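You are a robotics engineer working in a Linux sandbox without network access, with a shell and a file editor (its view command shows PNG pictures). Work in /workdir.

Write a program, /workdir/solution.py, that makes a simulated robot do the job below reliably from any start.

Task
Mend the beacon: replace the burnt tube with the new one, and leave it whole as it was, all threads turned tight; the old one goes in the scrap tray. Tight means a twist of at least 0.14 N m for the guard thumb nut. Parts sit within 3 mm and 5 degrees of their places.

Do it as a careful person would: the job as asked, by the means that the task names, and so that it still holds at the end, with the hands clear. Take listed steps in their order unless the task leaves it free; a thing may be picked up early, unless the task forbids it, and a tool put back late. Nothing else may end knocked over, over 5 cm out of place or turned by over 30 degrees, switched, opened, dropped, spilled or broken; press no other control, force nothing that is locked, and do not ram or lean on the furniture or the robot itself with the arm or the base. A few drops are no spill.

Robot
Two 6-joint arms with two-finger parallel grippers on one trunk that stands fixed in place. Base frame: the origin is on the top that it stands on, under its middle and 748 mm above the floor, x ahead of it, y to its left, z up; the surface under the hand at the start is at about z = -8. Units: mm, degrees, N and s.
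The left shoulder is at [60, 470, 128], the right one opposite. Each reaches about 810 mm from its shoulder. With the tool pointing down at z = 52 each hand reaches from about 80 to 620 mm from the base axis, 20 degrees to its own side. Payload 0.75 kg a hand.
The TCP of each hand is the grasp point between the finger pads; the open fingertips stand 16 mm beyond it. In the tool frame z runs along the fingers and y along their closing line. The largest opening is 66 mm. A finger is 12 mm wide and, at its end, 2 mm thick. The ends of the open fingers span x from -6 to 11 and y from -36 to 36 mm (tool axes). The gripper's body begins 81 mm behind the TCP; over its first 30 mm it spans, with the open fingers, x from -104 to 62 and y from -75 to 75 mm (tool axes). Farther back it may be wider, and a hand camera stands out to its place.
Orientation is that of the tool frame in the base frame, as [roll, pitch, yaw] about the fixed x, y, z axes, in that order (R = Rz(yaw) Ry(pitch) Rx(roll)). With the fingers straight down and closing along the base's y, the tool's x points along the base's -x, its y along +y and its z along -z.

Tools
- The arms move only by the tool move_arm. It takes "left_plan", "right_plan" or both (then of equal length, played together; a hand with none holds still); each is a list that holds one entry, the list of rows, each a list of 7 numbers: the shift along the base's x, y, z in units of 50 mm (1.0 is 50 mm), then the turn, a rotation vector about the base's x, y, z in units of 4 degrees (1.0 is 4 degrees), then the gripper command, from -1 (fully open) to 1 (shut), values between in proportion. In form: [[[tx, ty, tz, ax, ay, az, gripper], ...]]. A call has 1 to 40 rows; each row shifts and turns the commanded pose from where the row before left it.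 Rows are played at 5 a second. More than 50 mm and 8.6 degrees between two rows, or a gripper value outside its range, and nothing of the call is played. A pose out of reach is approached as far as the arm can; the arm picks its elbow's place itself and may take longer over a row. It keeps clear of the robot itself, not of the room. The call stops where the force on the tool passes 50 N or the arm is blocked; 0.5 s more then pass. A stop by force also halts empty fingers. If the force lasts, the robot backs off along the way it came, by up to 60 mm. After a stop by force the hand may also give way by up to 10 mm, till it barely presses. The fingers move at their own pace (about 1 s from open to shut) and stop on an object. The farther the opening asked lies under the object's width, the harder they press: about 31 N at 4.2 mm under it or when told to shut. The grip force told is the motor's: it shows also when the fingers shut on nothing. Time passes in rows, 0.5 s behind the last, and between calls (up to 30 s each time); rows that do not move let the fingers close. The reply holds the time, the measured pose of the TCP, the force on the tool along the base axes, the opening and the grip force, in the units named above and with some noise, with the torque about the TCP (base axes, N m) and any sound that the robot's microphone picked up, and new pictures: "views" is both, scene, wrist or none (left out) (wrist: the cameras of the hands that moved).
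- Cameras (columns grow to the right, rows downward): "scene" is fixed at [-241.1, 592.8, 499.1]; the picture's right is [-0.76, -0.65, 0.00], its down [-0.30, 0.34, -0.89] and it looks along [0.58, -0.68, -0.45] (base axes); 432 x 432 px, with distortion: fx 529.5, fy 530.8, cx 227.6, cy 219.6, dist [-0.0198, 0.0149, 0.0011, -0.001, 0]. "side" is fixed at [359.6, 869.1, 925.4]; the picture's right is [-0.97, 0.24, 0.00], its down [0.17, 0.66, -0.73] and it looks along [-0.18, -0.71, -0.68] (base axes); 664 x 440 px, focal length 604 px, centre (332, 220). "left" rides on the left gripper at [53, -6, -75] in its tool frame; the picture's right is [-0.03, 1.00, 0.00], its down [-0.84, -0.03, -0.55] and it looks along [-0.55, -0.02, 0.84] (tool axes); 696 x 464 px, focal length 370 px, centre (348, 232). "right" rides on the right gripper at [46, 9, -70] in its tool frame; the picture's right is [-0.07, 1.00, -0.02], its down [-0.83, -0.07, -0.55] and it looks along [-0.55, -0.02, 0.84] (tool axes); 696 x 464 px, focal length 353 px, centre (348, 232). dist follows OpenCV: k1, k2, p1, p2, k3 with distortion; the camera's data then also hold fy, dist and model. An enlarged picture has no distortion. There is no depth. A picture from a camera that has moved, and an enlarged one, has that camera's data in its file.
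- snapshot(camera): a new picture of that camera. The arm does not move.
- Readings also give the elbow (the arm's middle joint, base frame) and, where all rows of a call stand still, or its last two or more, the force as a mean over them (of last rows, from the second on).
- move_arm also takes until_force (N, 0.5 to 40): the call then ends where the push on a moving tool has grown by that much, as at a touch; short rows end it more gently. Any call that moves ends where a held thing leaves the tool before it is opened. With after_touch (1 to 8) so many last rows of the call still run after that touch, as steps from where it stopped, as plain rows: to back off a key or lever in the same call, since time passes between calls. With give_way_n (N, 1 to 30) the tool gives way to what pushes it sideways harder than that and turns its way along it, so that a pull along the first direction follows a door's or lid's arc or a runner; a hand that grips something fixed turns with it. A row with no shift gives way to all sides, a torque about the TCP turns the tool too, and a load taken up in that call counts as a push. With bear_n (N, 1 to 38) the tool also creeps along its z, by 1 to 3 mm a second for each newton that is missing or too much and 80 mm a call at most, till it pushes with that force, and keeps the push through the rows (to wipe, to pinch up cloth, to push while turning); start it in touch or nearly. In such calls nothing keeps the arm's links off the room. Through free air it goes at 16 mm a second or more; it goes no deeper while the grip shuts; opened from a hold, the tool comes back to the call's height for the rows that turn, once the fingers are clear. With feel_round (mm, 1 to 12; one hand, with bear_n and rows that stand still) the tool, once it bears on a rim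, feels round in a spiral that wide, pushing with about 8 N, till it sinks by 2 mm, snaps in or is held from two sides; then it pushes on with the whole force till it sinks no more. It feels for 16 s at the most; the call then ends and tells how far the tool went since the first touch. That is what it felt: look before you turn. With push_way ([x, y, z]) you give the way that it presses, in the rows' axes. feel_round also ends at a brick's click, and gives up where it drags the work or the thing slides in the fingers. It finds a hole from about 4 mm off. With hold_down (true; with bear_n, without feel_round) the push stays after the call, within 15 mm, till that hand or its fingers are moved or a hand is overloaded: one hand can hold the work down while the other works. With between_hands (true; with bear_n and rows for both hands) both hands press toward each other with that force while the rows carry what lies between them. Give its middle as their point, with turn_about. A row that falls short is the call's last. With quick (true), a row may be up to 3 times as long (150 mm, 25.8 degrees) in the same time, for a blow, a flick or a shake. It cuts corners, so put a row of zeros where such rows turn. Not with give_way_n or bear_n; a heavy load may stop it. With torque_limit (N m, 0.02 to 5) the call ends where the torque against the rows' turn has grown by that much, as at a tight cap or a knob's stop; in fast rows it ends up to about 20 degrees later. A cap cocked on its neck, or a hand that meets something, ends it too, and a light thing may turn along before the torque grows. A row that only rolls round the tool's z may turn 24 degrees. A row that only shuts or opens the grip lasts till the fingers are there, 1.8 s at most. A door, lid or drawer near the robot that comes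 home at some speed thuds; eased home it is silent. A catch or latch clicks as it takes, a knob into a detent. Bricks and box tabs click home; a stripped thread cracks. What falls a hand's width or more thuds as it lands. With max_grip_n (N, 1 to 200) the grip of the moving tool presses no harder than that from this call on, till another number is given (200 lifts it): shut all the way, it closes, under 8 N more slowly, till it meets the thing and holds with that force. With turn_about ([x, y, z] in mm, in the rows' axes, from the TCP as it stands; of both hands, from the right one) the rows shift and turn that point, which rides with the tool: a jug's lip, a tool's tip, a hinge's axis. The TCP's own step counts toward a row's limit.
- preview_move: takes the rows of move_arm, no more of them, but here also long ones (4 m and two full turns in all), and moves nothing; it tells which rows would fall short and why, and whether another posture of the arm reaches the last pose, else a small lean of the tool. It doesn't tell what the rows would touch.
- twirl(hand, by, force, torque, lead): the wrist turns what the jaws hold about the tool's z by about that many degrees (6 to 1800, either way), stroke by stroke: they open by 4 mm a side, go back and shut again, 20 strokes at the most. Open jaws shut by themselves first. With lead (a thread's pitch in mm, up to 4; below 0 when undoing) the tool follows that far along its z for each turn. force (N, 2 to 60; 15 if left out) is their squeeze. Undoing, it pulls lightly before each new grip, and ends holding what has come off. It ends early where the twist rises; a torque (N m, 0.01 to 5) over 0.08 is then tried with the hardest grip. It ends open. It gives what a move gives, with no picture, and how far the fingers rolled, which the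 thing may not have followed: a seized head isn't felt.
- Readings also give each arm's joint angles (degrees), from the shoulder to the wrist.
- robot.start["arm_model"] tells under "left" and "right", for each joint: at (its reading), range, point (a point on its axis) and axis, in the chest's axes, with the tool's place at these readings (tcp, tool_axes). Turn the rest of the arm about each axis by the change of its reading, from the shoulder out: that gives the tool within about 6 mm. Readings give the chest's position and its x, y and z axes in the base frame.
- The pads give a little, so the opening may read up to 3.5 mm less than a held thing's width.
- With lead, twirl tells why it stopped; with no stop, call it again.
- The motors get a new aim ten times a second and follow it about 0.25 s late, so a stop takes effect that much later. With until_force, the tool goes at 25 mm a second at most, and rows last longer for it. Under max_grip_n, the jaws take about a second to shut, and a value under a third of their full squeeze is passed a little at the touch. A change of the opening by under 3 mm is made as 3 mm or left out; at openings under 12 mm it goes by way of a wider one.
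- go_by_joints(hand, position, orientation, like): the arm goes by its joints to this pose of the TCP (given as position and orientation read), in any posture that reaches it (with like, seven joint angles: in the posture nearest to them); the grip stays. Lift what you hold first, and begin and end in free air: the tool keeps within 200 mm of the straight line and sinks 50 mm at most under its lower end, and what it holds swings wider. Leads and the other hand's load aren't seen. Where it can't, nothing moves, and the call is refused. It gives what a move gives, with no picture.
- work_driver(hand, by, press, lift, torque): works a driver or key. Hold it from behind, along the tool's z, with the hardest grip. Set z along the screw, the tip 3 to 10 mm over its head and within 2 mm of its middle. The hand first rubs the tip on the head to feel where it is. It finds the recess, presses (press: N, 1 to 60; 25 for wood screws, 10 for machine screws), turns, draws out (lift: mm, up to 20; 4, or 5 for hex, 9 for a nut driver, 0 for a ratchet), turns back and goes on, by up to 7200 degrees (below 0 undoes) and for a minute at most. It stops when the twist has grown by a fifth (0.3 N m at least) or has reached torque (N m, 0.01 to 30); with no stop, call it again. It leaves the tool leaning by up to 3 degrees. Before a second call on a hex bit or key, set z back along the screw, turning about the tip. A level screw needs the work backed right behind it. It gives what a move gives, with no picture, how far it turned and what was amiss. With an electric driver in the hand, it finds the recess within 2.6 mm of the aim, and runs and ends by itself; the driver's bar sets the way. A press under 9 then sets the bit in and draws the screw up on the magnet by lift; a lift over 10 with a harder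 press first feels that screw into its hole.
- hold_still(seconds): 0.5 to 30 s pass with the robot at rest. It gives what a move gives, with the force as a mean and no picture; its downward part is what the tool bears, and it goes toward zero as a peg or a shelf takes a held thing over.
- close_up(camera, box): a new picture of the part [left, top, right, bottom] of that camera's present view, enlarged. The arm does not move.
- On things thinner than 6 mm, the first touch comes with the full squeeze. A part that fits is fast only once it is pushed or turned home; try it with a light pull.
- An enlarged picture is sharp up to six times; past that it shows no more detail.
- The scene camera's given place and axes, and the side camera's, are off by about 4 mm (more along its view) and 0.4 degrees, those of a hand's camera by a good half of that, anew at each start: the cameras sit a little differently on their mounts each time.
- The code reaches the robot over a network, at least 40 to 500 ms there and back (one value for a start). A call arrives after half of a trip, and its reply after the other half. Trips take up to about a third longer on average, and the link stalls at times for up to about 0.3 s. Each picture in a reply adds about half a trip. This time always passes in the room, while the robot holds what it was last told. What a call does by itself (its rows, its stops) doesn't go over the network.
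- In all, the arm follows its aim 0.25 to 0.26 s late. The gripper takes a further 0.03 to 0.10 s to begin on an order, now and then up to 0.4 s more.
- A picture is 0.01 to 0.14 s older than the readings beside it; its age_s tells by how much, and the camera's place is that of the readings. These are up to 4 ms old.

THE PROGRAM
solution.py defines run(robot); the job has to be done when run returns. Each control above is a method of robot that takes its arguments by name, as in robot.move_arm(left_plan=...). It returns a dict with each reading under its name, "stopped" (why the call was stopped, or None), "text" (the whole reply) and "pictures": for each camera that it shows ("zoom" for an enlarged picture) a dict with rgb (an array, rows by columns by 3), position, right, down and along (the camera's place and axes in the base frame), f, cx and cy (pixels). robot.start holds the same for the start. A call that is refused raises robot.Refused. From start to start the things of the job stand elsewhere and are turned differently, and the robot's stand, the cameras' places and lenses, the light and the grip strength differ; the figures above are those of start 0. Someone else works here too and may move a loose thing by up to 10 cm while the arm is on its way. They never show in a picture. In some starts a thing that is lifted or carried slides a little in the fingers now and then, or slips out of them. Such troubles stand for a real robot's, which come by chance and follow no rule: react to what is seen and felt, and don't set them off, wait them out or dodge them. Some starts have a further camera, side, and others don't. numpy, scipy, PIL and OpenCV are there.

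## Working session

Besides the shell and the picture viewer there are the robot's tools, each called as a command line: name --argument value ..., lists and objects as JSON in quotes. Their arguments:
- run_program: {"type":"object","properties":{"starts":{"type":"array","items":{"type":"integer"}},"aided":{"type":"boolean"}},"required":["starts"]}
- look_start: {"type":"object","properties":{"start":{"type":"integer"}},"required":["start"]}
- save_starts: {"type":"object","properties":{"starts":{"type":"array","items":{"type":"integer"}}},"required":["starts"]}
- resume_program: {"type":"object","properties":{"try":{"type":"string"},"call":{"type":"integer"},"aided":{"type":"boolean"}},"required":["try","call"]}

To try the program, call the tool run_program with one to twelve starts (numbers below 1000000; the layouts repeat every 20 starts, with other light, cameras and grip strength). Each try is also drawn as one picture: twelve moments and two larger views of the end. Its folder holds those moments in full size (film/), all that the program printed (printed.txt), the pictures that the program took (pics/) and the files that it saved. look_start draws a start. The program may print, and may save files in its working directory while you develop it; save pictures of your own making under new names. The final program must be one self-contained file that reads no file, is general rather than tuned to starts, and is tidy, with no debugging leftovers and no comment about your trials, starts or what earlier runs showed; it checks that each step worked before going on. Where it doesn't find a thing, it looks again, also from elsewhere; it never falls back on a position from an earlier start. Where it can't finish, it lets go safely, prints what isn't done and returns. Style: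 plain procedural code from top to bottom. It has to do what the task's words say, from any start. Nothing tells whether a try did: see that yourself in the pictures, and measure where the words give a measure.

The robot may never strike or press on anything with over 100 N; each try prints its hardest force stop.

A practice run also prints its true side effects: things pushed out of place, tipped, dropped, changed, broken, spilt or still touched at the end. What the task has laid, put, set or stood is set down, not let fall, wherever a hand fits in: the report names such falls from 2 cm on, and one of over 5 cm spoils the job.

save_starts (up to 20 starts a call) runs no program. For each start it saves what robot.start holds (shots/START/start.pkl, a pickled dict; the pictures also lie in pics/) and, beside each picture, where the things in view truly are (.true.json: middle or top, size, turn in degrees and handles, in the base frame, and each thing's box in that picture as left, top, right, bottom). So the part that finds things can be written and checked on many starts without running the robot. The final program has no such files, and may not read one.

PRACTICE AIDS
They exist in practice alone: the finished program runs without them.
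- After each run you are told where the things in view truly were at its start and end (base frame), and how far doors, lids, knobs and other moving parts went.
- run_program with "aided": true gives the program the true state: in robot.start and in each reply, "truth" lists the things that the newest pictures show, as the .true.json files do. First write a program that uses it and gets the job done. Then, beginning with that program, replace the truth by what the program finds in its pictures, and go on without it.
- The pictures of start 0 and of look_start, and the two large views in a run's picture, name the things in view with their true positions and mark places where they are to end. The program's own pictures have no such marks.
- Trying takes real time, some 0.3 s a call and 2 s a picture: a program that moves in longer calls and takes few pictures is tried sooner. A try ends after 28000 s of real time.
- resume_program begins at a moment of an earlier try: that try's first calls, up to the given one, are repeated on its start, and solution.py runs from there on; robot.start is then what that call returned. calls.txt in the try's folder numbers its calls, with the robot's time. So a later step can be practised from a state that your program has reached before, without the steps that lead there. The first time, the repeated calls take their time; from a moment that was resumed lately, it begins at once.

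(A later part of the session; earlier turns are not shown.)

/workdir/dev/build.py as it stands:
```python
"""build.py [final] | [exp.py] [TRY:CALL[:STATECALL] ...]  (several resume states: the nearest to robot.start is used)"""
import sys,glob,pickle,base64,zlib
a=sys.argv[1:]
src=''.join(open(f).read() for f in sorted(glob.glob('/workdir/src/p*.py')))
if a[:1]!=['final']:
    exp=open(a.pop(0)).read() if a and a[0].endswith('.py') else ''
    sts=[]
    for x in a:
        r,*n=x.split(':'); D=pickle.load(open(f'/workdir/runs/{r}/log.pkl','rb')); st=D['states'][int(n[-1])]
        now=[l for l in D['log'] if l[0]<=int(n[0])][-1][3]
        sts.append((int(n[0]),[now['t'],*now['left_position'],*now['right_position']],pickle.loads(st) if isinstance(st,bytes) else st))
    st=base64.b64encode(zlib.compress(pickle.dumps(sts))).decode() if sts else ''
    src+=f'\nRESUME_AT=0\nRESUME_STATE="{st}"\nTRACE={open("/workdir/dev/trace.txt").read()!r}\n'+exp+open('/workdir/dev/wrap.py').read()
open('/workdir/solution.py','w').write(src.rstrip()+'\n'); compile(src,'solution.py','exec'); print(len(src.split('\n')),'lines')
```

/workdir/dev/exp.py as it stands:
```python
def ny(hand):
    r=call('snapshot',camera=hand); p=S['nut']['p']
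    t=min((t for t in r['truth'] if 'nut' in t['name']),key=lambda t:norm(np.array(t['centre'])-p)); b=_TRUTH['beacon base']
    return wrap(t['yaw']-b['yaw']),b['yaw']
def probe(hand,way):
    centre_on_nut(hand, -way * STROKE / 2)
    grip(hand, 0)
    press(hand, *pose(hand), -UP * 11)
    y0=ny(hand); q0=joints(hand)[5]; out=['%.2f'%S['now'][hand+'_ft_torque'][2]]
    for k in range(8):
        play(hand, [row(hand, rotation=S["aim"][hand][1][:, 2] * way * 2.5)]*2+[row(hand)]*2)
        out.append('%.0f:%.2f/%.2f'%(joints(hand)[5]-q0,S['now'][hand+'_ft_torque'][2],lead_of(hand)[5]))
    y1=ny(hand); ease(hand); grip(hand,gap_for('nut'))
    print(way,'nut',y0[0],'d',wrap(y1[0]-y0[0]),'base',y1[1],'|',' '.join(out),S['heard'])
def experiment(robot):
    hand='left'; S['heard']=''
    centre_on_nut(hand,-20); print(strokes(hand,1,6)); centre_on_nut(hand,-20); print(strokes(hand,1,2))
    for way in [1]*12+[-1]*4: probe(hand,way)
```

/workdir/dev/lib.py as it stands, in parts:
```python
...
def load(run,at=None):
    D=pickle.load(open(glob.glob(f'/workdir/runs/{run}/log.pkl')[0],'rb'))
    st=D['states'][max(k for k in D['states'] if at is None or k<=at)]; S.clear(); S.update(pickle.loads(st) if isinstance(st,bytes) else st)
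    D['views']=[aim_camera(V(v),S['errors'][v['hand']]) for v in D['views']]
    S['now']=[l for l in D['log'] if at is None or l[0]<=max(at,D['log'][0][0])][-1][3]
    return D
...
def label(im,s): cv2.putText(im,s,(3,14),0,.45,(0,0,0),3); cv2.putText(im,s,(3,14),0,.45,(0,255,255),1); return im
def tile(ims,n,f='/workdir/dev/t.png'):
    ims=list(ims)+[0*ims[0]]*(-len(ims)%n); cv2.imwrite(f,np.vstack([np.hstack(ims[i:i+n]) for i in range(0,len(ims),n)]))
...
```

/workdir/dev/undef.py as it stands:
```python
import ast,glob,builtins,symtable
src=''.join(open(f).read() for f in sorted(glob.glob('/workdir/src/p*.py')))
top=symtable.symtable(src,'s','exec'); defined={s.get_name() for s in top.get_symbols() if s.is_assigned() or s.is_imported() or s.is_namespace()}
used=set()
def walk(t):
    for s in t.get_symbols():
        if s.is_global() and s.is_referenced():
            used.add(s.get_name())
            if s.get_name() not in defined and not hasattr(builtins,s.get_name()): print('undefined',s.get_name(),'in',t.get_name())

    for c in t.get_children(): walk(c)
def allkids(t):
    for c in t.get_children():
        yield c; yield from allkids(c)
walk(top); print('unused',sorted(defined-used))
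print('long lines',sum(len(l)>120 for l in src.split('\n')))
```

```bash
cd /workdir; python dev/build.py final; python dev/undef.py; cp -r src dev/src_062
```

```text
2248 lines
unused ['bar', 'run']
long lines 0
```

run_program --starts '[189,190,191,192,193,194,195,196,197,218,219,224]'

```text
start 189: the program ran to its end; ended at 1909 s after 1302 calls; force stops 0; side effects: none; picture: runs/062_start189/film.png
truly, at the start (base frame, mm): beacon base middle [133.0, 111.0, 25.0], turned -99.0 degrees; new tube middle [263.0, -74.0, 13.0], turned -158.0 degrees; amber dome middle [133.0, 111.0, 67.0], turned -99.0 degrees; wire guard middle [133.0, 111.0, 81.0], turned -99.0 degrees; guard thumb nut middle [142.0, 168.0, 46.0], turned 169.0 degrees; guard thumb nut middle [124.0, 54.0, 45.0], turned -99.0 degrees; scrap top [146.0, -209.0, 2.0], turned -74.0 degrees; alarm clock middle [423.0, -662.0, 80.0], turned -113.0 degrees; leaflet middle [476.0, -161.0, 127.0], turned -95.0 degrees; fuse bin middle [527.0, 412.0, 63.0], turned -102.0 degrees; spare tube holder middle [352.0, 215.0, 7.0], turned -148.0 degrees; scrap tray middle [146.0, -209.0, 14.0], turned -74.0 degrees
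truly, at the end (base frame, mm): beacon base middle [131.0, 113.0, 25.0], turned -104.0 degrees; new tube middle [131.0, 113.0, 50.0], turned -104.0 degrees; amber dome middle [132.0, 113.0, 67.0], turned -101.0 degrees; wire guard middle [132.0, 113.0, 80.0], turned -104.0 degrees; guard thumb nut middle [145.0, 170.0, 45.0], turned 173.0 degrees; guard thumb nut middle [118.0, 57.0, 45.0], turned -56.0 degrees; burnt tube middle [157.0, -220.0, 16.0], turned 24.0 degrees; scrap top [146.0, -209.0, 2.0], turned -74.0 degrees; leaflet middle [476.0, -161.0, 127.0], turned -95.0 degrees; fuse bin middle [527.0, 412.0, 63.0], turned -102.0 degrees; spare tube holder middle [352.0, 215.0, 7.0], turned -148.0 degrees; scrap tray middle [146.0, -209.0, 14.0], turned -74.0 degrees; alarm clock middle [423.0, -662.0, 80.0], turned -113.0 degrees

start 190: the program ran to its end; ended at 2084 s after 1269 calls; force stops 0; side effects: none; picture: runs/062_start190/film.png
truly, at the start (base frame, mm): beacon base middle [287.0, 93.0, 27.0], turned -120.0 degrees; new tube middle [296.0, 204.0, 14.0], turned 92.0 degrees; amber dome middle [287.0, 93.0, 73.0], turned -121.0 degrees; wire guard middle [287.0, 93.0, 87.0], turned -120.0 degrees; guard thumb nut middle [318.0, 147.0, 49.0], turned -120.0 degrees; guard thumb nut middle [256.0, 40.0, 50.0], turned -166.0 degrees; scrap top [229.0, -145.0, 2.0], turned -171.0 degrees; spare tube holder middle [380.0, 284.0, 8.0], turned -45.0 degrees; leaflet middle [512.0, -22.0, 139.0], turned -107.0 degrees; scrap tray middle [229.0, -145.0, 14.0], turned -171.0 degrees; fuse bin middle [634.0, 415.0, 61.0], turned -82.0 degrees
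truly, at the end (base frame, mm): beacon base middle [279.0, 95.0, 27.0], turned -124.0 degrees; new tube middle [279.0, 95.0, 54.0], turned -124.0 degrees; amber dome middle [280.0, 94.0, 73.0], turned -124.0 degrees; wire guard middle [279.0, 94.0, 87.0], turned -124.0 degrees; guard thumb nut middle [314.0, 146.0, 49.0], turned -151.0 degrees; guard thumb nut middle [245.0, 44.0, 49.0], turned 167.0 degrees; burnt tube middle [224.0, -141.0, 30.0], turned 7.0 degrees; scrap top [229.0, -145.0, 2.0], turned -171.0 degrees; spare tube holder middle [380.0, 284.0, 8.0], turned -45.0 degrees; alarm clock middle [426.0, -568.0, 76.0], turned -172.0 degrees; scrap tray middle [229.0, -145.0, 14.0], turned -171.0 degrees; fuse bin middle [634.0, 415.0, 61.0], turned -82.0 degrees; leaflet middle [512.0, -22.0, 139.0], turned -107.0 degrees

start 191: the program ran to its end; ended at 1784 s after 1183 calls; force stops 0; side effects: none; picture: runs/062_start191/film.png
truly, at the start (base frame, mm): beacon base middle [186.0, 166.0, 24.0], turned -29.0 degrees; new tube middle [343.0, 224.0, 11.0], turned 32.0 degrees; amber dome middle [186.0, 166.0, 67.0], turned -29.0 degrees; wire guard middle [186.0, 166.0, 81.0], turned -29.0 degrees; guard thumb nut middle [134.0, 195.0, 46.0], turned 172.0 degrees; guard thumb nut middle [238.0, 137.0, 45.0], turned 85.0 degrees; scrap top [249.0, -52.0, 0.0], turned -121.0 degrees; alarm clock middle [438.0, -503.0, 68.0], turned -100.0 degrees; spare tube holder middle [365.0, 357.0, 6.0], turned -71.0 degrees; fuse bin middle [562.0, 530.0, 59.0], turned -97.0 degrees
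truly, at the end (base frame, mm): beacon base middle [196.0, 159.0, 24.0], turned -37.0 degrees; new tube middle [196.0, 159.0, 50.0], turned -37.0 degrees; amber dome middle [196.0, 159.0, 67.0], turned -41.0 degrees; wire guard middle [197.0, 159.0, 81.0], turned -37.0 degrees; guard thumb nut middle [149.0, 195.0, 45.0], turned 163.0 degrees; guard thumb nut middle [243.0, 123.0, 45.0], turned -146.0 degrees; burnt tube middle [250.0, -66.0, 16.0], turned 179.0 degrees; scrap top [249.0, -52.0, 0.0], turned -121.0 degrees; spare tube holder middle [365.0, 357.0, 6.0], turned -71.0 degrees; alarm clock middle [438.0, -503.0, 68.0], turned -100.0 degrees; fuse bin middle [562.0, 530.0, 59.0], turned -97.0 degrees; scrap tray middle [249.0, -52.0, 13.0], turned -121.0 degrees

start 192: the program ran to its end; ended at 1726 s after 1275 calls; force stops 0; side effects: none; picture: runs/062_start192/film.png
truly, at the start (base frame, mm): beacon base middle [226.0, 201.0, 22.0], turned -91.0 degrees; new tube middle [234.0, 481.0, 9.0], turned 42.0 degrees; amber dome middle [226.0, 201.0, 64.0], turned -91.0 degrees; wire guard middle [226.0, 201.0, 78.0], turned -91.0 degrees; guard thumb nut middle [228.0, 260.0, 42.0], turned -91.0 degrees; guard thumb nut middle [225.0, 143.0, 44.0], turned -55.0 degrees; scrap top [193.0, 9.0, -2.0], turned -158.0 degrees; spare tube holder middle [290.0, 399.0, 32.0], turned -138.0 degrees; fuse bin middle [440.0, 617.0, 54.0], turned -95.0 degrees; alarm clock middle [649.0, -322.0, 75.0], turned -82.0 degrees; leaflet middle [513.0, 115.0, 123.0], turned -77.0 degrees
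truly, at the end (base frame, mm): beacon base middle [244.0, 203.0, 22.0], turned -98.0 degrees; new tube middle [244.0, 203.0, 47.0], turned -98.0 degrees; amber dome middle [243.0, 202.0, 64.0], turned -97.0 degrees; wire guard middle [244.0, 203.0, 78.0], turned -98.0 degrees; guard thumb nut middle [252.0, 261.0, 42.0], turned 132.0 degrees; guard thumb nut middle [236.0, 145.0, 42.0], turned -154.0 degrees; burnt tube middle [187.0, -16.0, 13.0], turned -142.0 degrees; scrap top [193.0, 9.0, -2.0], turned -158.0 degrees; spare tube holder middle [290.0, 399.0, 32.0], turned -138.0 degrees; fuse bin middle [440.0, 617.0, 54.0], turned -95.0 degrees; leaflet middle [513.0, 115.0, 123.0], turned -77.0 degrees; alarm clock middle [649.0, -322.0, 75.0], turned -82.0 degrees

start 193: the program ran to its end; ended at 2393 s after 1462 calls; force stops 0; side effects: none; picture: runs/062_start193/film.png
truly, at the start (base frame, mm): beacon base middle [201.0, 54.0, 25.0], turned -129.0 degrees; new tube middle [186.0, 327.0, 12.0], turned 41.0 degrees; amber dome middle [201.0, 54.0, 69.0], turned -129.0 degrees; wire guard middle [201.0, 54.0, 83.0], turned -129.0 degrees; guard thumb nut middle [239.0, 101.0, 46.0], turned -129.0 degrees; guard thumb nut middle [163.0, 7.0, 46.0], turned -129.0 degrees; scrap top [381.0, -252.0, 1.0], turned -86.0 degrees; scrap tray middle [381.0, -252.0, 15.0], turned -86.0 degrees; leaflet middle [567.0, -15.0, 135.0], turned -94.0 degrees; spare tube holder middle [452.0, 353.0, 36.0], turned -52.0 degrees; alarm clock middle [522.0, -498.0, 70.0], turned -89.0 degrees
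truly, at the end (base frame, mm): beacon base middle [209.0, 45.0, 25.0], turned -136.0 degrees; new tube middle [209.0, 45.0, 51.0], turned -136.0 degrees; amber dome middle [207.0, 47.0, 69.0], turned -136.0 degrees; wire guard middle [208.0, 44.0, 83.0], turned -137.0 degrees; guard thumb nut middle [252.0, 86.0, 46.0], turned 143.0 degrees; guard thumb nut middle [165.0, 4.0, 46.0], turned 66.0 degrees; burnt tube middle [383.0, -241.0, 28.0], turned -32.0 degrees; scrap top [381.0, -252.0, 1.0], turned -86.0 degrees; spare tube holder middle [452.0, 353.0, 36.0], turned -52.0 degrees; scrap tray middle [381.0, -252.0, 15.0], turned -86.0 degrees; alarm clock middle [522.0, -498.0, 70.0], turned -89.0 degrees; fuse bin middle [605.0, 526.0, 61.0], turned -44.0 degrees

start 194: the program ran to its end; ended at 2136 s after 1430 calls; force stops 0; side effects: none; picture: runs/062_start194/film.png
truly, at the start (base frame, mm): beacon base middle [298.0, 183.0, 24.0], turned -96.0 degrees; new tube middle [369.0, -46.0, 11.0], turned -76.0 degrees; amber dome middle [298.0, 182.0, 69.0], turned -96.0 degrees; wire guard middle [298.0, 183.0, 83.0], turned -96.0 degrees; guard thumb nut middle [305.0, 244.0, 47.0], turned 127.0 degrees; guard thumb nut middle [291.0, 121.0, 45.0], turned -96.0 degrees; scrap top [305.0, -173.0, -2.0], turned -64.0 degrees; alarm clock middle [546.0, -604.0, 67.0], turned -112.0 degrees; spare tube holder middle [478.0, 242.0, 5.0], turned -123.0 degrees; scrap tray middle [305.0, -173.0, 11.0], turned -64.0 degrees
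truly, at the end (base frame, mm): beacon base middle [284.0, 180.0, 24.0], turned -106.0 degrees; new tube middle [284.0, 180.0, 50.0], turned -106.0 degrees; amber dome middle [284.0, 179.0, 69.0], turned -110.0 degrees; wire guard middle [285.0, 180.0, 83.0], turned -106.0 degrees; guard thumb nut middle [300.0, 239.0, 45.0], turned -91.0 degrees; guard thumb nut middle [267.0, 121.0, 45.0], turned -170.0 degrees; burnt tube middle [299.0, -155.0, 26.0], turned 92.0 degrees; scrap top [305.0, -173.0, -2.0], turned -64.0 degrees; scrap tray middle [305.0, -173.0, 11.0], turned -64.0 degrees; spare tube holder middle [478.0, 242.0, 5.0], turned -123.0 degrees; leaflet middle [576.0, -124.0, 125.0], turned -103.0 degrees; fuse bin middle [613.0, 464.0, 56.0], turned -91.0 degrees; alarm clock middle [546.0, -604.0, 67.0], turned -112.0 degrees

start 195: the program ran to its end; ended at 1750 s after 1206 calls; force stops 0; side effects: none; picture: runs/062_start195/film.png
truly, at the start (base frame, mm): beacon base middle [161.0, 46.0, 24.0], turned -65.0 degrees; new tube middle [29.0, 234.0, 11.0], turned -120.0 degrees; amber dome middle [160.0, 47.0, 68.0], turned -65.0 degrees; wire guard middle [160.0, 47.0, 81.0], turned -65.0 degrees; guard thumb nut middle [135.0, 100.0, 46.0], turned -108.0 degrees; guard thumb nut middle [186.0, -8.0, 45.0], turned 107.0 degrees; scrap top [185.0, -234.0, 0.0], turned -89.0 degrees; leaflet middle [380.0, -4.0, 131.0], turned -91.0 degrees; spare tube holder middle [267.0, 336.0, 35.0], turned -23.0 degrees; scrap tray middle [185.0, -234.0, 15.0], turned -89.0 degrees; fuse bin middle [402.0, 544.0, 62.0], turned -93.0 degrees
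truly, at the end (base frame, mm): beacon base middle [161.0, 45.0, 24.0], turned -63.0 degrees; new tube middle [161.0, 45.0, 50.0], turned -63.0 degrees; amber dome middle [161.0, 46.0, 68.0], turned -62.0 degrees; wire guard middle [161.0, 45.0, 81.0], turned -64.0 degrees; guard thumb nut middle [134.0, 98.0, 45.0], turned -134.0 degrees; guard thumb nut middle [188.0, -8.0, 45.0], turned -31.0 degrees; burnt tube middle [175.0, -226.0, 28.0], turned 117.0 degrees; scrap top [186.0, -234.0, 0.0], turned -89.0 degrees; spare tube holder middle [267.0, 336.0, 35.0], turned -23.0 degrees; alarm clock middle [384.0, -496.0, 77.0], turned -122.0 degrees; fuse bin middle [402.0, 544.0, 62.0], turned -93.0 degrees; scrap tray middle [186.0, -234.0, 15.0], turned -89.0 degrees; leaflet middle [380.0, -4.0, 131.0], turned -91.0 degrees

start 196: the program ran to its end; ended at 1385 s after 700 calls; force stops 0; side effects: beacon tube on the floor; picture: runs/062_start196/film.png
truly, at the start (base frame, mm): beacon base middle [218.0, 113.0, 24.0], turned -48.0 degrees; new tube middle [120.0, 245.0, 12.0], turned -72.0 degrees; amber dome middle [218.0, 113.0, 67.0], turned -48.0 degrees; wire guard middle [218.0, 113.0, 80.0], turned -48.0 degrees; guard thumb nut middle [179.0, 156.0, 45.0], turned -37.0 degrees; guard thumb nut middle [258.0, 70.0, 46.0], turned 98.0 degrees; scrap top [345.0, -169.0, 1.0], turned -81.0 degrees; scrap tray middle [345.0, -169.0, 14.0], turned -81.0 degrees; leaflet middle [470.0, 123.0, 132.0], turned -76.0 degrees; spare tube holder middle [234.0, 424.0, 6.0], turned -100.0 degrees; fuse bin middle [336.0, 659.0, 63.0], turned -128.0 degrees; alarm clock middle [629.0, -299.0, 70.0], turned -49.0 degrees
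truly, at the end (base frame, mm): beacon base middle [217.0, 114.0, 24.0], turned -48.0 degrees; new tube middle [-372.0, 170.0, -720.0], turned 144.0 degrees; reflector ring middle [238.0, 249.0, 4.0], turned -55.0 degrees; clear inner lens middle [120.0, 233.0, 26.0], turned -48.0 degrees; amber dome middle [327.0, 22.0, 33.0], turned -47.0 degrees; wire guard middle [-77.0, 163.0, 42.0], turned -48.0 degrees; guard thumb nut middle [161.0, 24.0, 3.0], turned 28.0 degrees; guard thumb nut middle [280.0, 188.0, 3.0], turned 157.0 degrees; burnt tube middle [334.0, -213.0, 16.0], turned -94.0 degrees; scrap top [345.0, -169.0, 1.0], turned -81.0 degrees; spare tube holder middle [234.0, 424.0, 6.0], turned -100.0 degrees; scrap tray middle [345.0, -169.0, 14.0], turned -81.0 degrees; leaflet middle [470.0, 123.0, 132.0], turned -76.0 degrees; fuse bin middle [336.0, 659.0, 63.0], turned -128.0 degrees; alarm clock middle [629.0, -299.0, 70.0], turned -49.0 degrees
Stopped by RuntimeError('the new tube was not found'). Not done: put on the new tube; put on the ring; put on the lens; put on the dome; put on the guard; turn the first nut tight; turn the second nut tight; leave the beacon in its place

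start 197: the program ran to its end; ended at 1983 s after 1330 calls; force stops 0; side effects: none; picture: runs/062_start197/film.png
truly, at the start (base frame, mm): beacon base middle [252.0, -43.0, 23.0], turned -84.0 degrees; new tube middle [141.0, 142.0, 10.0], turned 125.0 degrees; amber dome middle [253.0, -43.0, 67.0], turned -84.0 degrees; wire guard middle [252.0, -42.0, 80.0], turned -84.0 degrees; guard thumb nut middle [246.0, 17.0, 46.0], turned -19.0 degrees; guard thumb nut middle [258.0, -102.0, 45.0], turned -142.0 degrees; scrap top [343.0, -207.0, -1.0], turned -78.0 degrees; leaflet middle [472.0, 129.0, 132.0], turned -87.0 degrees; scrap tray middle [343.0, -207.0, 12.0], turned -78.0 degrees; alarm clock middle [516.0, -434.0, 71.0], turned -66.0 degrees; spare tube holder middle [293.0, 387.0, 5.0], turned -80.0 degrees
truly, at the end (base frame, mm): beacon base middle [257.0, -39.0, 23.0], turned -80.0 degrees; new tube middle [257.0, -39.0, 49.0], turned -80.0 degrees; amber dome middle [255.0, -40.0, 67.0], turned -80.0 degrees; wire guard middle [257.0, -39.0, 80.0], turned -80.0 degrees; guard thumb nut middle [247.0, 20.0, 44.0], turned 107.0 degrees; guard thumb nut middle [268.0, -98.0, 44.0], turned 76.0 degrees; burnt tube middle [341.0, -200.0, 26.0], turned 85.0 degrees; scrap top [343.0, -207.0, -1.0], turned -78.0 degrees; spare tube holder middle [293.0, 387.0, 5.0], turned -80.0 degrees; scrap tray middle [343.0, -207.0, 12.0], turned -78.0 degrees; alarm clock middle [516.0, -434.0, 71.0], turned -66.0 degrees; fuse bin middle [434.0, 599.0, 56.0], turned -57.0 degrees; leaflet middle [472.0, 129.0, 132.0], turned -87.0 degrees

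start 218: the program ran to its end; ended at 2305 s after 1416 calls; force stops 0; side effects: none; picture: runs/062_start218/film.png
truly, at the start (base frame, mm): beacon base middle [208.0, 59.0, 23.0], turned -45.0 degrees; new tube middle [394.0, 44.0, 11.0], turned -45.0 degrees; amber dome middle [208.0, 59.0, 65.0], turned -45.0 degrees; wire guard middle [208.0, 59.0, 78.0], turned -45.0 degrees; guard thumb nut middle [168.0, 100.0, 43.0], turned -45.0 degrees; guard thumb nut middle [249.0, 18.0, 43.0], turned -45.0 degrees; scrap top [318.0, -140.0, 0.0], turned -84.0 degrees; scrap tray middle [318.0, -140.0, 14.0], turned -84.0 degrees; spare tube holder middle [309.0, 200.0, 33.0], turned -18.0 degrees; leaflet middle [579.0, -47.0, 135.0], turned -90.0 degrees; fuse bin middle [543.0, 412.0, 62.0], turned -87.0 degrees
truly, at the end (base frame, mm): beacon base middle [214.0, 53.0, 23.0], turned -60.0 degrees; new tube middle [214.0, 53.0, 48.0], turned -60.0 degrees; amber dome middle [215.0, 53.0, 65.0], turned -58.0 degrees; wire guard middle [214.0, 52.0, 78.0], turned -59.0 degrees; guard thumb nut middle [184.0, 102.0, 43.0], turned -108.0 degrees; guard thumb nut middle [243.0, 3.0, 43.0], turned 128.0 degrees; burnt tube middle [324.0, -136.0, 26.0], turned 64.0 degrees; scrap top [318.0, -140.0, 0.0], turned -84.0 degrees; spare tube holder middle [309.0, 200.0, 33.0], turned -18.0 degrees; fuse bin middle [543.0, 412.0, 62.0], turned -87.0 degrees; scrap tray middle [318.0, -140.0, 14.0], turned -84.0 degrees

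start 219: the program ran to its end; ended at 2423 s after 1364 calls; force stops 0; side effects: none; picture: runs/062_start219/film.png
truly, at the start (base frame, mm): beacon base middle [207.0, 67.0, 26.0], turned -116.0 degrees; new tube middle [318.0, 389.0, 13.0], turned -136.0 degrees; amber dome middle [207.0, 67.0, 69.0], turned -116.0 degrees; wire guard middle [207.0, 67.0, 82.0], turned -116.0 degrees; guard thumb nut middle [232.0, 120.0, 46.0], turned -116.0 degrees; guard thumb nut middle [181.0, 14.0, 47.0], turned -98.0 degrees; scrap top [204.0, -252.0, 2.0], turned -109.0 degrees; leaflet middle [433.0, -11.0, 129.0], turned -104.0 degrees; spare tube holder middle [317.0, 250.0, 36.0], turned -168.0 degrees; scrap tray middle [204.0, -252.0, 15.0], turned -109.0 degrees
truly, at the end (base frame, mm): beacon base middle [204.0, 75.0, 26.0], turned -129.0 degrees; new tube middle [204.0, 75.0, 51.0], turned -129.0 degrees; amber dome middle [204.0, 74.0, 69.0], turned -127.0 degrees; wire guard middle [204.0, 74.0, 82.0], turned -129.0 degrees; guard thumb nut middle [240.0, 121.0, 46.0], turned -27.0 degrees; guard thumb nut middle [167.0, 29.0, 46.0], turned 79.0 degrees; burnt tube middle [216.0, -257.0, 17.0], turned 21.0 degrees; scrap top [206.0, -249.0, 2.0], turned -109.0 degrees; spare tube holder middle [317.0, 250.0, 36.0], turned -168.0 degrees; alarm clock middle [333.0, -520.0, 80.0], turned -174.0 degrees; scrap tray middle [206.0, -249.0, 15.0], turned -109.0 degrees; fuse bin middle [556.0, 496.0, 58.0], turned -109.0 degrees; leaflet middle [433.0, -11.0, 129.0], turned -104.0 degrees

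start 224: the program ran to its end; ended at 2001 s after 1469 calls; force stops 0; side effects: none; picture: runs/062_start224/film.png
truly, at the start (base frame, mm): beacon base middle [151.0, 179.0, 25.0], turned -29.0 degrees; new tube middle [278.0, 249.0, 12.0], turned -81.0 degrees; amber dome middle [151.0, 179.0, 68.0], turned -29.0 degrees; wire guard middle [151.0, 179.0, 81.0], turned -29.0 degrees; guard thumb nut middle [100.0, 207.0, 46.0], turned -173.0 degrees; guard thumb nut middle [202.0, 150.0, 46.0], turned 95.0 degrees; scrap top [354.0, -195.0, 1.0], turned -94.0 degrees; alarm clock middle [662.0, -427.0, 71.0], turned -59.0 degrees; spare tube holder middle [247.0, 396.0, 7.0], turned -123.0 degrees; fuse bin middle [355.0, 619.0, 58.0], turned -77.0 degrees; scrap tray middle [354.0, -195.0, 15.0], turned -94.0 degrees; leaflet middle [463.0, 181.0, 126.0], turned -75.0 degrees
truly, at the end (base frame, mm): beacon base middle [154.0, 164.0, 25.0], turned -30.0 degrees; new tube middle [154.0, 164.0, 50.0], turned -30.0 degrees; amber dome middle [154.0, 165.0, 68.0], turned -30.0 degrees; wire guard middle [154.0, 164.0, 81.0], turned -29.0 degrees; guard thumb nut middle [103.0, 193.0, 45.0], turned -67.0 degrees; guard thumb nut middle [206.0, 134.0, 45.0], turned 159.0 degrees; burnt tube middle [363.0, -215.0, 17.0], turned -136.0 degrees; scrap top [354.0, -195.0, 1.0], turned -94.0 degrees; spare tube holder middle [247.0, 396.0, 7.0], turned -123.0 degrees; leaflet middle [463.0, 181.0, 126.0], turned -75.0 degrees; scrap tray middle [354.0, -195.0, 15.0], turned -94.0 degrees; fuse bin middle [355.0, 619.0, 58.0], turned -77.0 degrees
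```

View /workdir/runs/062_start196/film.png

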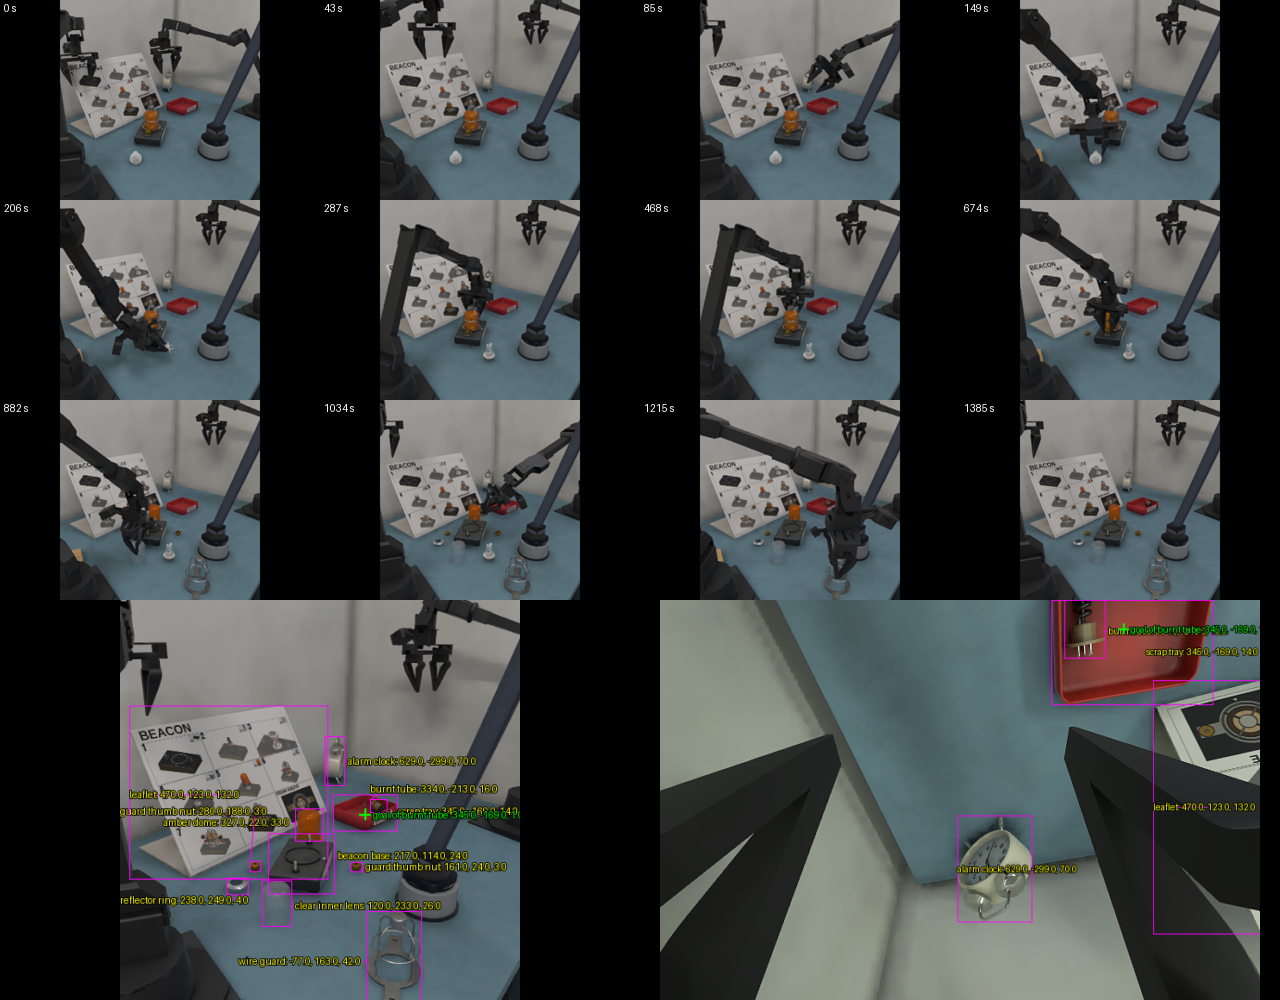

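```bash
cd /workdir; K=0.3 N=8 python dev/cp.py 062_start196 640 1130; sed -n '/^def pulling_pose/,/^def find_tray/p' src/p7_tube.py
```

```text
37
def pulling_pose(hand, towards):
    """The left hand astride the burnt tube or the right one on it, leaning towards a heading."""
    if hand == "left":
        R = down(towards + 180, -50)
        return S["base"]["p"] + yawed(towards)[:, 0] * 8 + UP * 3 - R @ [-1.7, 0, 16], R
    R = down(towards + 180, -42)
    return to_world(S["base"], UP * 11.5) - R @ (TIP - [0, 0, 3.5]), R


def plan_pull():
    """The headings towards which the two hands lean, nearly opposite to one another."""
    heights, costs = height_map(but=["base", "burnt tube"]), {}
    for hand in HANDS:
        for towards in range(-180, 180, 5):
            p, R = pulling_pose(hand, towards)
            q = joints_for(hand, p, R)
            off_axis = abs(wrap(2 * (towards - heading(S["base"]["R"][:, 0])))) / 2
            away = p + UP * 45 + yawed(towards)[:, 0] * (45 if hand == "right" else 10)
            costs[hand, towards] = (hardship(hand, heights, p, R, 56) + hardship(hand, heights, away, R, 56)
                                    + 6 * abs(np.sin(np.radians(q[3:5])).prod())
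                                    + 15 * (hand == "left" and 26 < off_axis < 68))  # a finger would meet a stud
    pairs = [(a, wrap(a + apart)) for a in range(-180, 180, 5) for apart in range(155, 206, 5)]
    best = min(pairs, key=lambda ab: costs["left", ab[0]] + costs["right", ab[1]] - abs(wrap(ab[0] - ab[1])) / 15)
    return dict(zip(HANDS, best))


def keep_clear(p, R, width):
    """Keep tall things from being parked where a hand will be."""
    points = hand_points(p, R, width)
    ceiling = np.full(GRID.shape[:2], 999.0)
    np.minimum.at(ceiling, tuple(cells(points).T), points[:, 2] - table_height())
    S["ceiling"] = np.minimum(S["ceiling"], ndimage.minimum_filter(ceiling, 9))


def bear_down(p, R):
    for force in (9, 18, 26):
        press("left", p + UP * min(6, miss("left", p, R)[2]), R, -UP * force)


def bear_on_base(towards):
    """Hold the base down with the left hand."""
    take_turn("left", 62 * S["size"])
    approach_base("left", *pulling_pose("left", towards), body(S["things"]["burnt tube"])[:, 2].max())
    p, R = pulling_pose("left", towards)
    settle("left", p + UP * 25, R, 2, 3)
    follow_base(look("left"), [S["things"]["burnt tube"]])
    p, R = pulling_pose("left", towards)
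    lower("left", p - UP * 3, R)
    bear_down(p, R)
    return pose("left")


def grip_burnt_tube(towards):
    """Take the burnt tube with the right hand, at whatever height it has been drawn to."""
    p, R = pulling_pose("right", towards)
    grip("right", gap_for("tube"))
    travel("right", p - R[:, 2] * 60 + UP * 45, R)
    for distance in (45, 18):
        settle("right", p - R[:, 2] * distance, R, 2, 3)
        view, others = look("right"), [fingers(*pose("left"), opening("left"))]
        follow_base(view, others + [S["things"]["burnt tube"]])
        t = best_match(fit([view], raised(seated("tube"), by), [1, 1, 1, 1, 1, 0], others) for by in (0, 3, 6, 9))
        S["things"]["burnt tube"] = t if t["match"] > 0.45 else seated("tube")
        p = pulling_pose("right", towards)[0] + S["things"]["burnt tube"]["p"] - S["base"]["p"]
    lower("right", p, R, 5, R[:, 2])
    grip("right", 0)
    return pose("right")


def tug(hold, touch, back):
    """Tug at the burnt tube from wherever it has got to, harder when it has not given; tell whether it came."""
    force, risen = 4, 0
    for _ in range(40):
        if not holds("right", "tube"):
            break
        stopped = press("right", *pose("right"), (UP + 0.2 * back) * force, 25)
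        before, risen = risen, miss("right", *hold)[2] - miss("left", *touch)[2]
        ease("right")
        if risen > 16 or stopped and "pop" in S["heard"]:
            break
        if stopped:
            bear_down(*touch)
        force = min(34, force + 3 * (risen - before < 0.6)) - 6 * bool(stopped)
    return "pop" in S["heard"] or risen > 16 and holds("right", "tube")


def pull_tube():
    """One hand holds the base down while the other pulls the burnt tube; tell whether it is out of its socket."""
    towards = plan_pull()
    S["heard"] = ""
    touch = bear_on_base(towards["left"])
    hold = grip_burnt_tube(towards["right"])
    back = yawed(towards["right"])[:, 0]
    out = tug(hold, touch, back)
    if not out:
        grip("right", 46)
    move("right", hold[0] + UP * (60 if out else 45) + back * 45, hold[1])
    ease("left")
    move("left", touch[0] + UP * 70 - back * 15, touch[1])
    go_home("left")
    if out:
        begin_hold("right", "burnt tube", S["things"]["burnt tube"], hold)
    return out or not sight_on_beacon(S["main"], "tube", 0, pose_to_take)


def scrap_tube():
    """Pull the burnt tube and lay it in the tray, until the tray's floor shows it."""
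    S["things"]["burnt tube"] = seated("tube")
    set_fitted([])
    if not any(pull_tube() for _ in range(4)):
        raise RuntimeError("the burnt tube could not be pulled")
    for _ in range(5):
        try:
            if "right" not in S["held"]:
                find("right", "burnt tube")
                if not pick_up("burnt tube", ["right"]):
                    continue
            measure_hold("right", find_tray("right")[-1])
            set_down("right", place_in_tray("right"))
        except Slipped:
            rise("right", 30)
        take_turn("right", 66)
        if tray_filled(find_tray("right")):
            S["things"].pop("burnt tube", None)
            return
    raise RuntimeError("the burnt tube is not in the tray")


def find_tray(hand):
```

```bash
cd /workdir; K=0.45 N=5 python dev/cp.py 062_start196 1075 1300; sed -n '/^def find_tray/,$p' src/p7_tube.py; sed -n '1,/^def pulling_pose/p' src/p7_tube.py; sed -n 615,670p runs/062_start196/calls.txt | tr '\n' ';'
```

```text
18
def find_tray(hand):
    """Look at the tray, past either side of what the hand holds, until most of it has shown; give the views."""
    last = target = S["things"]["tray"]["p"]
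    views = []
    for aside in (0, 0.42, -0.42, 0.42, -0.42, 0.42, -0.42)[hand in S["held"]:]:
        poses = outlooks(hand, target, 360, aside)
        travel(hand, *poses[len(views) // 2 % len(poses)])
        views.append(look(hand))
        tray = sight_tray(views, last)
        if tray["match"] > 0.8:
            break
        target = tray["p"] if tray["match"] > 0.15 else last
    if tray["match"] < 0.45:
        raise RuntimeError("the scrap tray was not found")
    S["things"]["tray"] = tray
    return views


def tray_filled(views):
    """Tell whether something lies on the tray's floor: it is not red and, unlike glare, it has edges."""
    floor, signs = to_world(S["things"]["tray"], box(range(-50, 51, 2), range(-34, 35, 2), (16,))), []
    for view in views:
        pixels = project(view, floor[~hidden(view["fingers"], floor, view["C"], 4)])
        pixels = pixels[in_view(view, pixels)]
        signs.append(np.c_[sample(redness(view), pixels) < 0.5, norm(sample(edge_field(view), pixels)) > 0.3])
    signs = np.vstack(signs)
    return signs.sum(0).min() > 0.04 * len(signs)


def place_in_tray(hand):
    """How the hand can rest the tube that it holds on the tray's floor."""
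    heights, back = height_map(but=["tray"]), -S["held"][hand]["R"][2]
    angle, height, _ = min(RESTS["tube"], key=lambda rest: abs(rest[0] - np.degrees(np.arccos(back[2]))))
    places = []
    for towards in range(0, 360, 15):
        place = S["things"]["tray"]["p"] + yawed(towards) @ [15, 0, height * S["size"] + 4]
        places.append(thing("tube", place, leaning(-angle, towards) @ yawed(towards - heading(back))))

    def effort(t):
        p, R = pose_to_put(hand, t)
        swing = abs(joints_for(hand, p, R) - joints(hand))[3:].sum()
        return hardship(hand, heights, p, R, 40) + strain(hand, p + UP * 60, R) + swing / 200

    return min(places, key=effort)


def by_stripe(view, t):
    """The tube, turned so that its -y is at its red stripe; None if the view does not show that."""
    outward = hoop(1, 0, count=120)
    points = to_world(t, 11.84 * outward + UP * np.array([8, 11, 14])[:, None, None])
    pixels = project(view, points)
    visible = outward @ unit(to_local(t, view["C"]) * [1, 1, 0]) > 0.45
    visible &= in_view(view, pixels[1]) & ~hidden(view["fingers"], points[1], view["C"], 0.7)
    if visible.sum() < 12:
        return None
    red = sample(hues(view), pixels)[:, visible, 0].mean(0)
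    red = np.maximum(red - np.median(red) - 0.25, 0)
    if red.sum() < 0.6:
        return None
    return dict(t, R=t["R"] @ yawed(heading(red @ outward[visible]) + 90))


def push_home(hand):
    """Push the tube into its socket until it snaps in; if it binds, let it right itself and grip it anew."""
    for _ in range(3):
        grip(hand, 0)
        for force in range(8, 41, 4):
            snapped = "snap" in S["heard"]
            p, R = pose_to_put(hand, seated("tube"))
            if press(hand, p + UP * miss(hand, p, R)[2], R, -UP * force) or snapped:
                break
        ease(hand)
        measure_hold(hand, look(hand))
        t = dict(seated("tube"), p=carried(hand)["p"])
        if "snap" in S["heard"] or t["p"][2] < S["base"]["p"][2] + 1:
            return
        del S["held"][hand]
        grip(hand, gap_for("tube"))
        settle(hand, *pose_to_take(t))
        begin_hold(hand, "new tube", t)
    let_go(hand, t)
    raise RuntimeError("the new tube did not snap into its socket")

# --------------------------------------------------------------- the tubes

def ready_tube():
    """Have the new tube stand, and look at it from all sides until its stripe shows."""
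    hand = S["main"]
    for offset in (0, 20, -20):
        t = stand_up(hand, "new tube")
        for yaw in heading(SHOULDER[hand] - t["p"]) + offset + np.array([0, 70, 140, -70, -140]):
            R = down(yaw)
            places = [t["p"] + UP * 115 + R[:, 0] * out for out in (75, 45, 15)]
            travel(hand, min(places, key=lambda p: hardship(hand, height_map(), p, R)), R)
            view = look(hand)
            seen = see(view, t)
            if seen and by_stripe(view, seen):
                S["things"]["new tube"] = by_stripe(view, seen)
                return
    raise RuntimeError("the new tube's stripe was not found")


def pulling_pose(hand, towards):
615 1158.1 s snapshot;616 1159.6 s move_arm;617 1162.6 s move_arm;618 1163.9 s move_arm;619 1164.3 s snapshot;620 1165.6 s move_arm;621 1166.7 s move_arm;622 1167.8 s move_arm;623 1168.9 s move_arm;624 1170.1 s move_arm;625 1171.2 s move_arm;626 1172.7 s move_arm;627 1174.1 s move_arm;628 1175.7 s move_arm;629 1177.4 s move_arm;630 1179.1 s move_arm;631 1179.6 s snapshot;632 1183.2 s move_arm;633 1183.5 s snapshot;634 1196.2 s move_arm;635 1196.8 s snapshot;636 1201.2 s move_arm;637 1201.5 s snapshot;638 1215.4 s move_arm;639 1215.8 s snapshot;640 1219.3 s move_arm;641 1219.7 s snapshot;642 1223.9 s move_arm;643 1224.3 s snapshot;644 1239.2 s move_arm;645 1242.9 s move_arm;646 1244.3 s move_arm;647 1245.6 s move_arm;648 1247.7 s move_arm;649 1248.1 s snapshot;650 1250.1 s move_arm;651 1250.5 s snapshot;652 1252.5 s move_arm;653 1252.9 s snapshot;654 1254.9 s move_arm;655 1255.3 s snapshot;656 1257.4 s move_arm;657 1257.8 s snapshot;658 1260.2 s move_arm;659 1260.5 s snapshot;660 1262.6 s move_arm;661 1263.0 s snapshot;662 1265.0 s move_arm;663 1265.4 s snapshot;664 1267.3 s move_arm;665 1267.7 s snapshot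;666 1269.5 s move_arm;667 1269.9 s snapshot;668 1272.0 s move_arm;669 1272.4 s snapshot;670 1274.4 s move_arm;
```

View /workdir/dev/t.png

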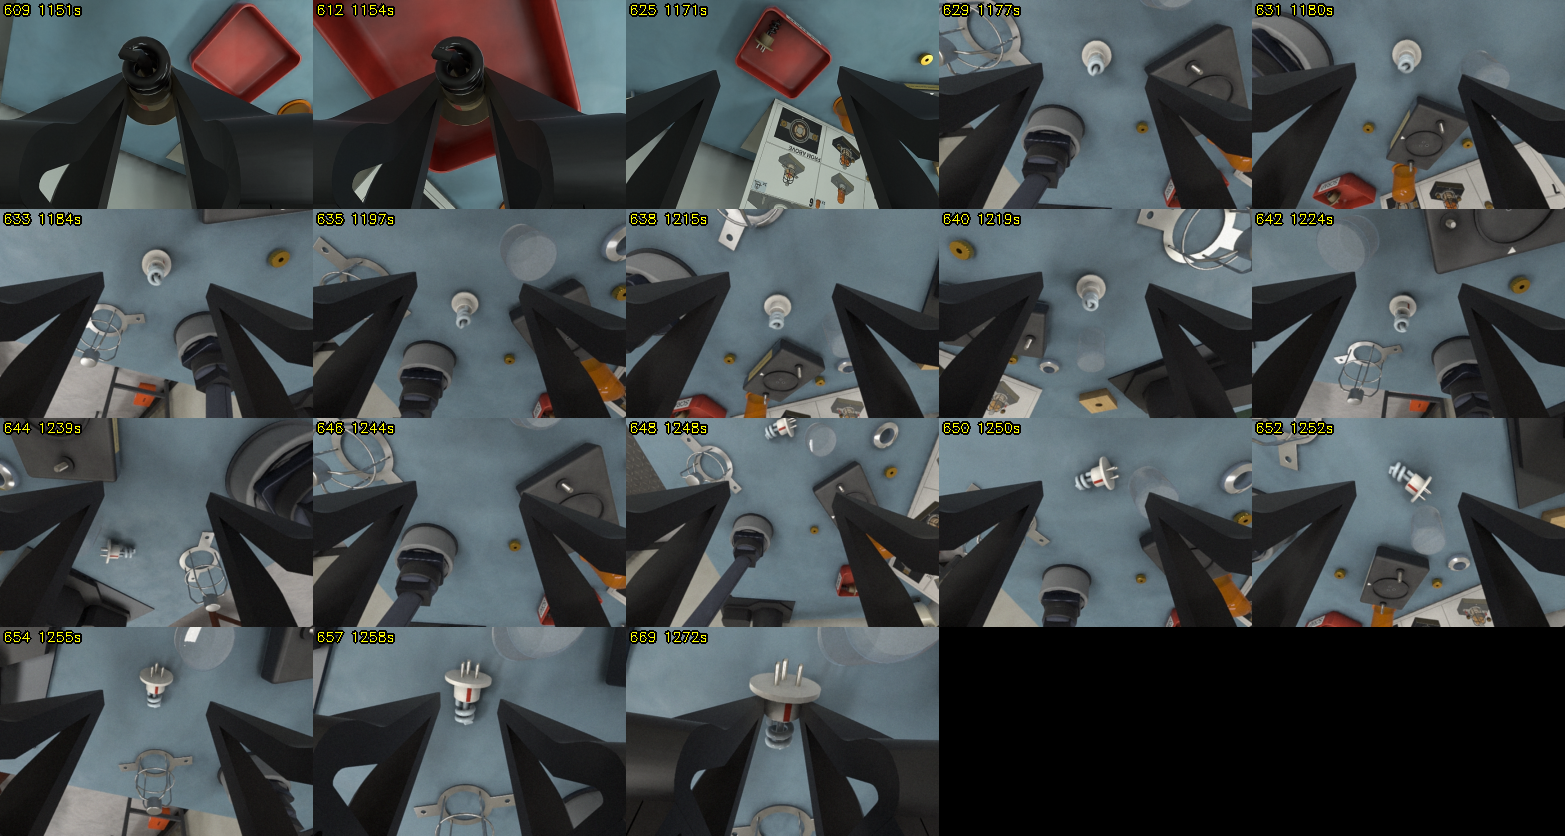

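```bash
cd /workdir; cat > dev/cn.py <<'E'
"""cn.py RUN n0 n1: tile the pictures of a clean run by picture number"""
exec(open('/workdir/dev/lib.py').read())
import os
a=sys.argv[1:]
fs=sorted((int(os.path.basename(f).split('_')[0]),f) for f in glob.glob(f'runs/{a[0]}/pics/*.png'))
fs=[(n,f) for n,f in fs if int(a[1])<=n<=int(a[2])]; K=float(os.environ.get('K',.35))
for n,f in fs[:int(os.environ.get('P',0))]: j=json.load(open(f[:-3]+'json')); print(n,j['position'],j['along'])
tile([label(cv2.resize(cv2.imread(f),None,fx=K,fy=K,interpolation=cv2.INTER_AREA),'%d'%n) for n,f in fs],int(os.environ.get('N',6)))
E
P=16 K=0.45 N=5 python dev/cn.py 062_start196 640 700; P=0 K=0.45 N=5 python dev/cn.py 062_start196 669 700
```

```text
640 [-6.9, 73.0, 195.0] [0.3465, 0.445, -0.8257]
642 [173.7, 188.4, 193.6] [-0.5086, -0.2638, -0.8196]
644 [137.0, 51.9, 195.1] [-0.3923, 0.3866, -0.8346]
646 [56.6, 216.3, 210.6] [0.0489, -0.6023, -0.7967]
648 [55.3, 263.8, 314.2] [0.0541, -0.6074, -0.7926]
650 [47.2, 307.8, 195.7] [0.0281, -0.6106, -0.7914]
652 [-15.5, 273.1, 194.0] [0.5103, -0.3074, -0.8032]
654 [108.3, 269.8, 197.3] [-0.4807, -0.3193, -0.8167]
657 [69.3, 251.1, 150.0] [-0.3155, -0.2511, -0.915]
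669 [68.8, 254.9, 125.1] [-0.3063, -0.2327, -0.9231]
673 [-194.9, 255.7, 123.6] [-0.353, -0.1998, -0.914]
685 [-173.0, 287.6, 196.8] [-0.4373, -0.4308, -0.7894]
687 [-113.0, 328.8, 323.5] [-0.4201, -0.4391, -0.7942]
689 [-78.8, 272.7, 192.8] [-0.2855, -0.5278, -0.8]
691 [-289.8, 315.1, 323.4] [0.2992, -0.4463, -0.8434]
694 [-103.2, 257.4, 194.1] [-0.3007, -0.522, -0.7981]
```

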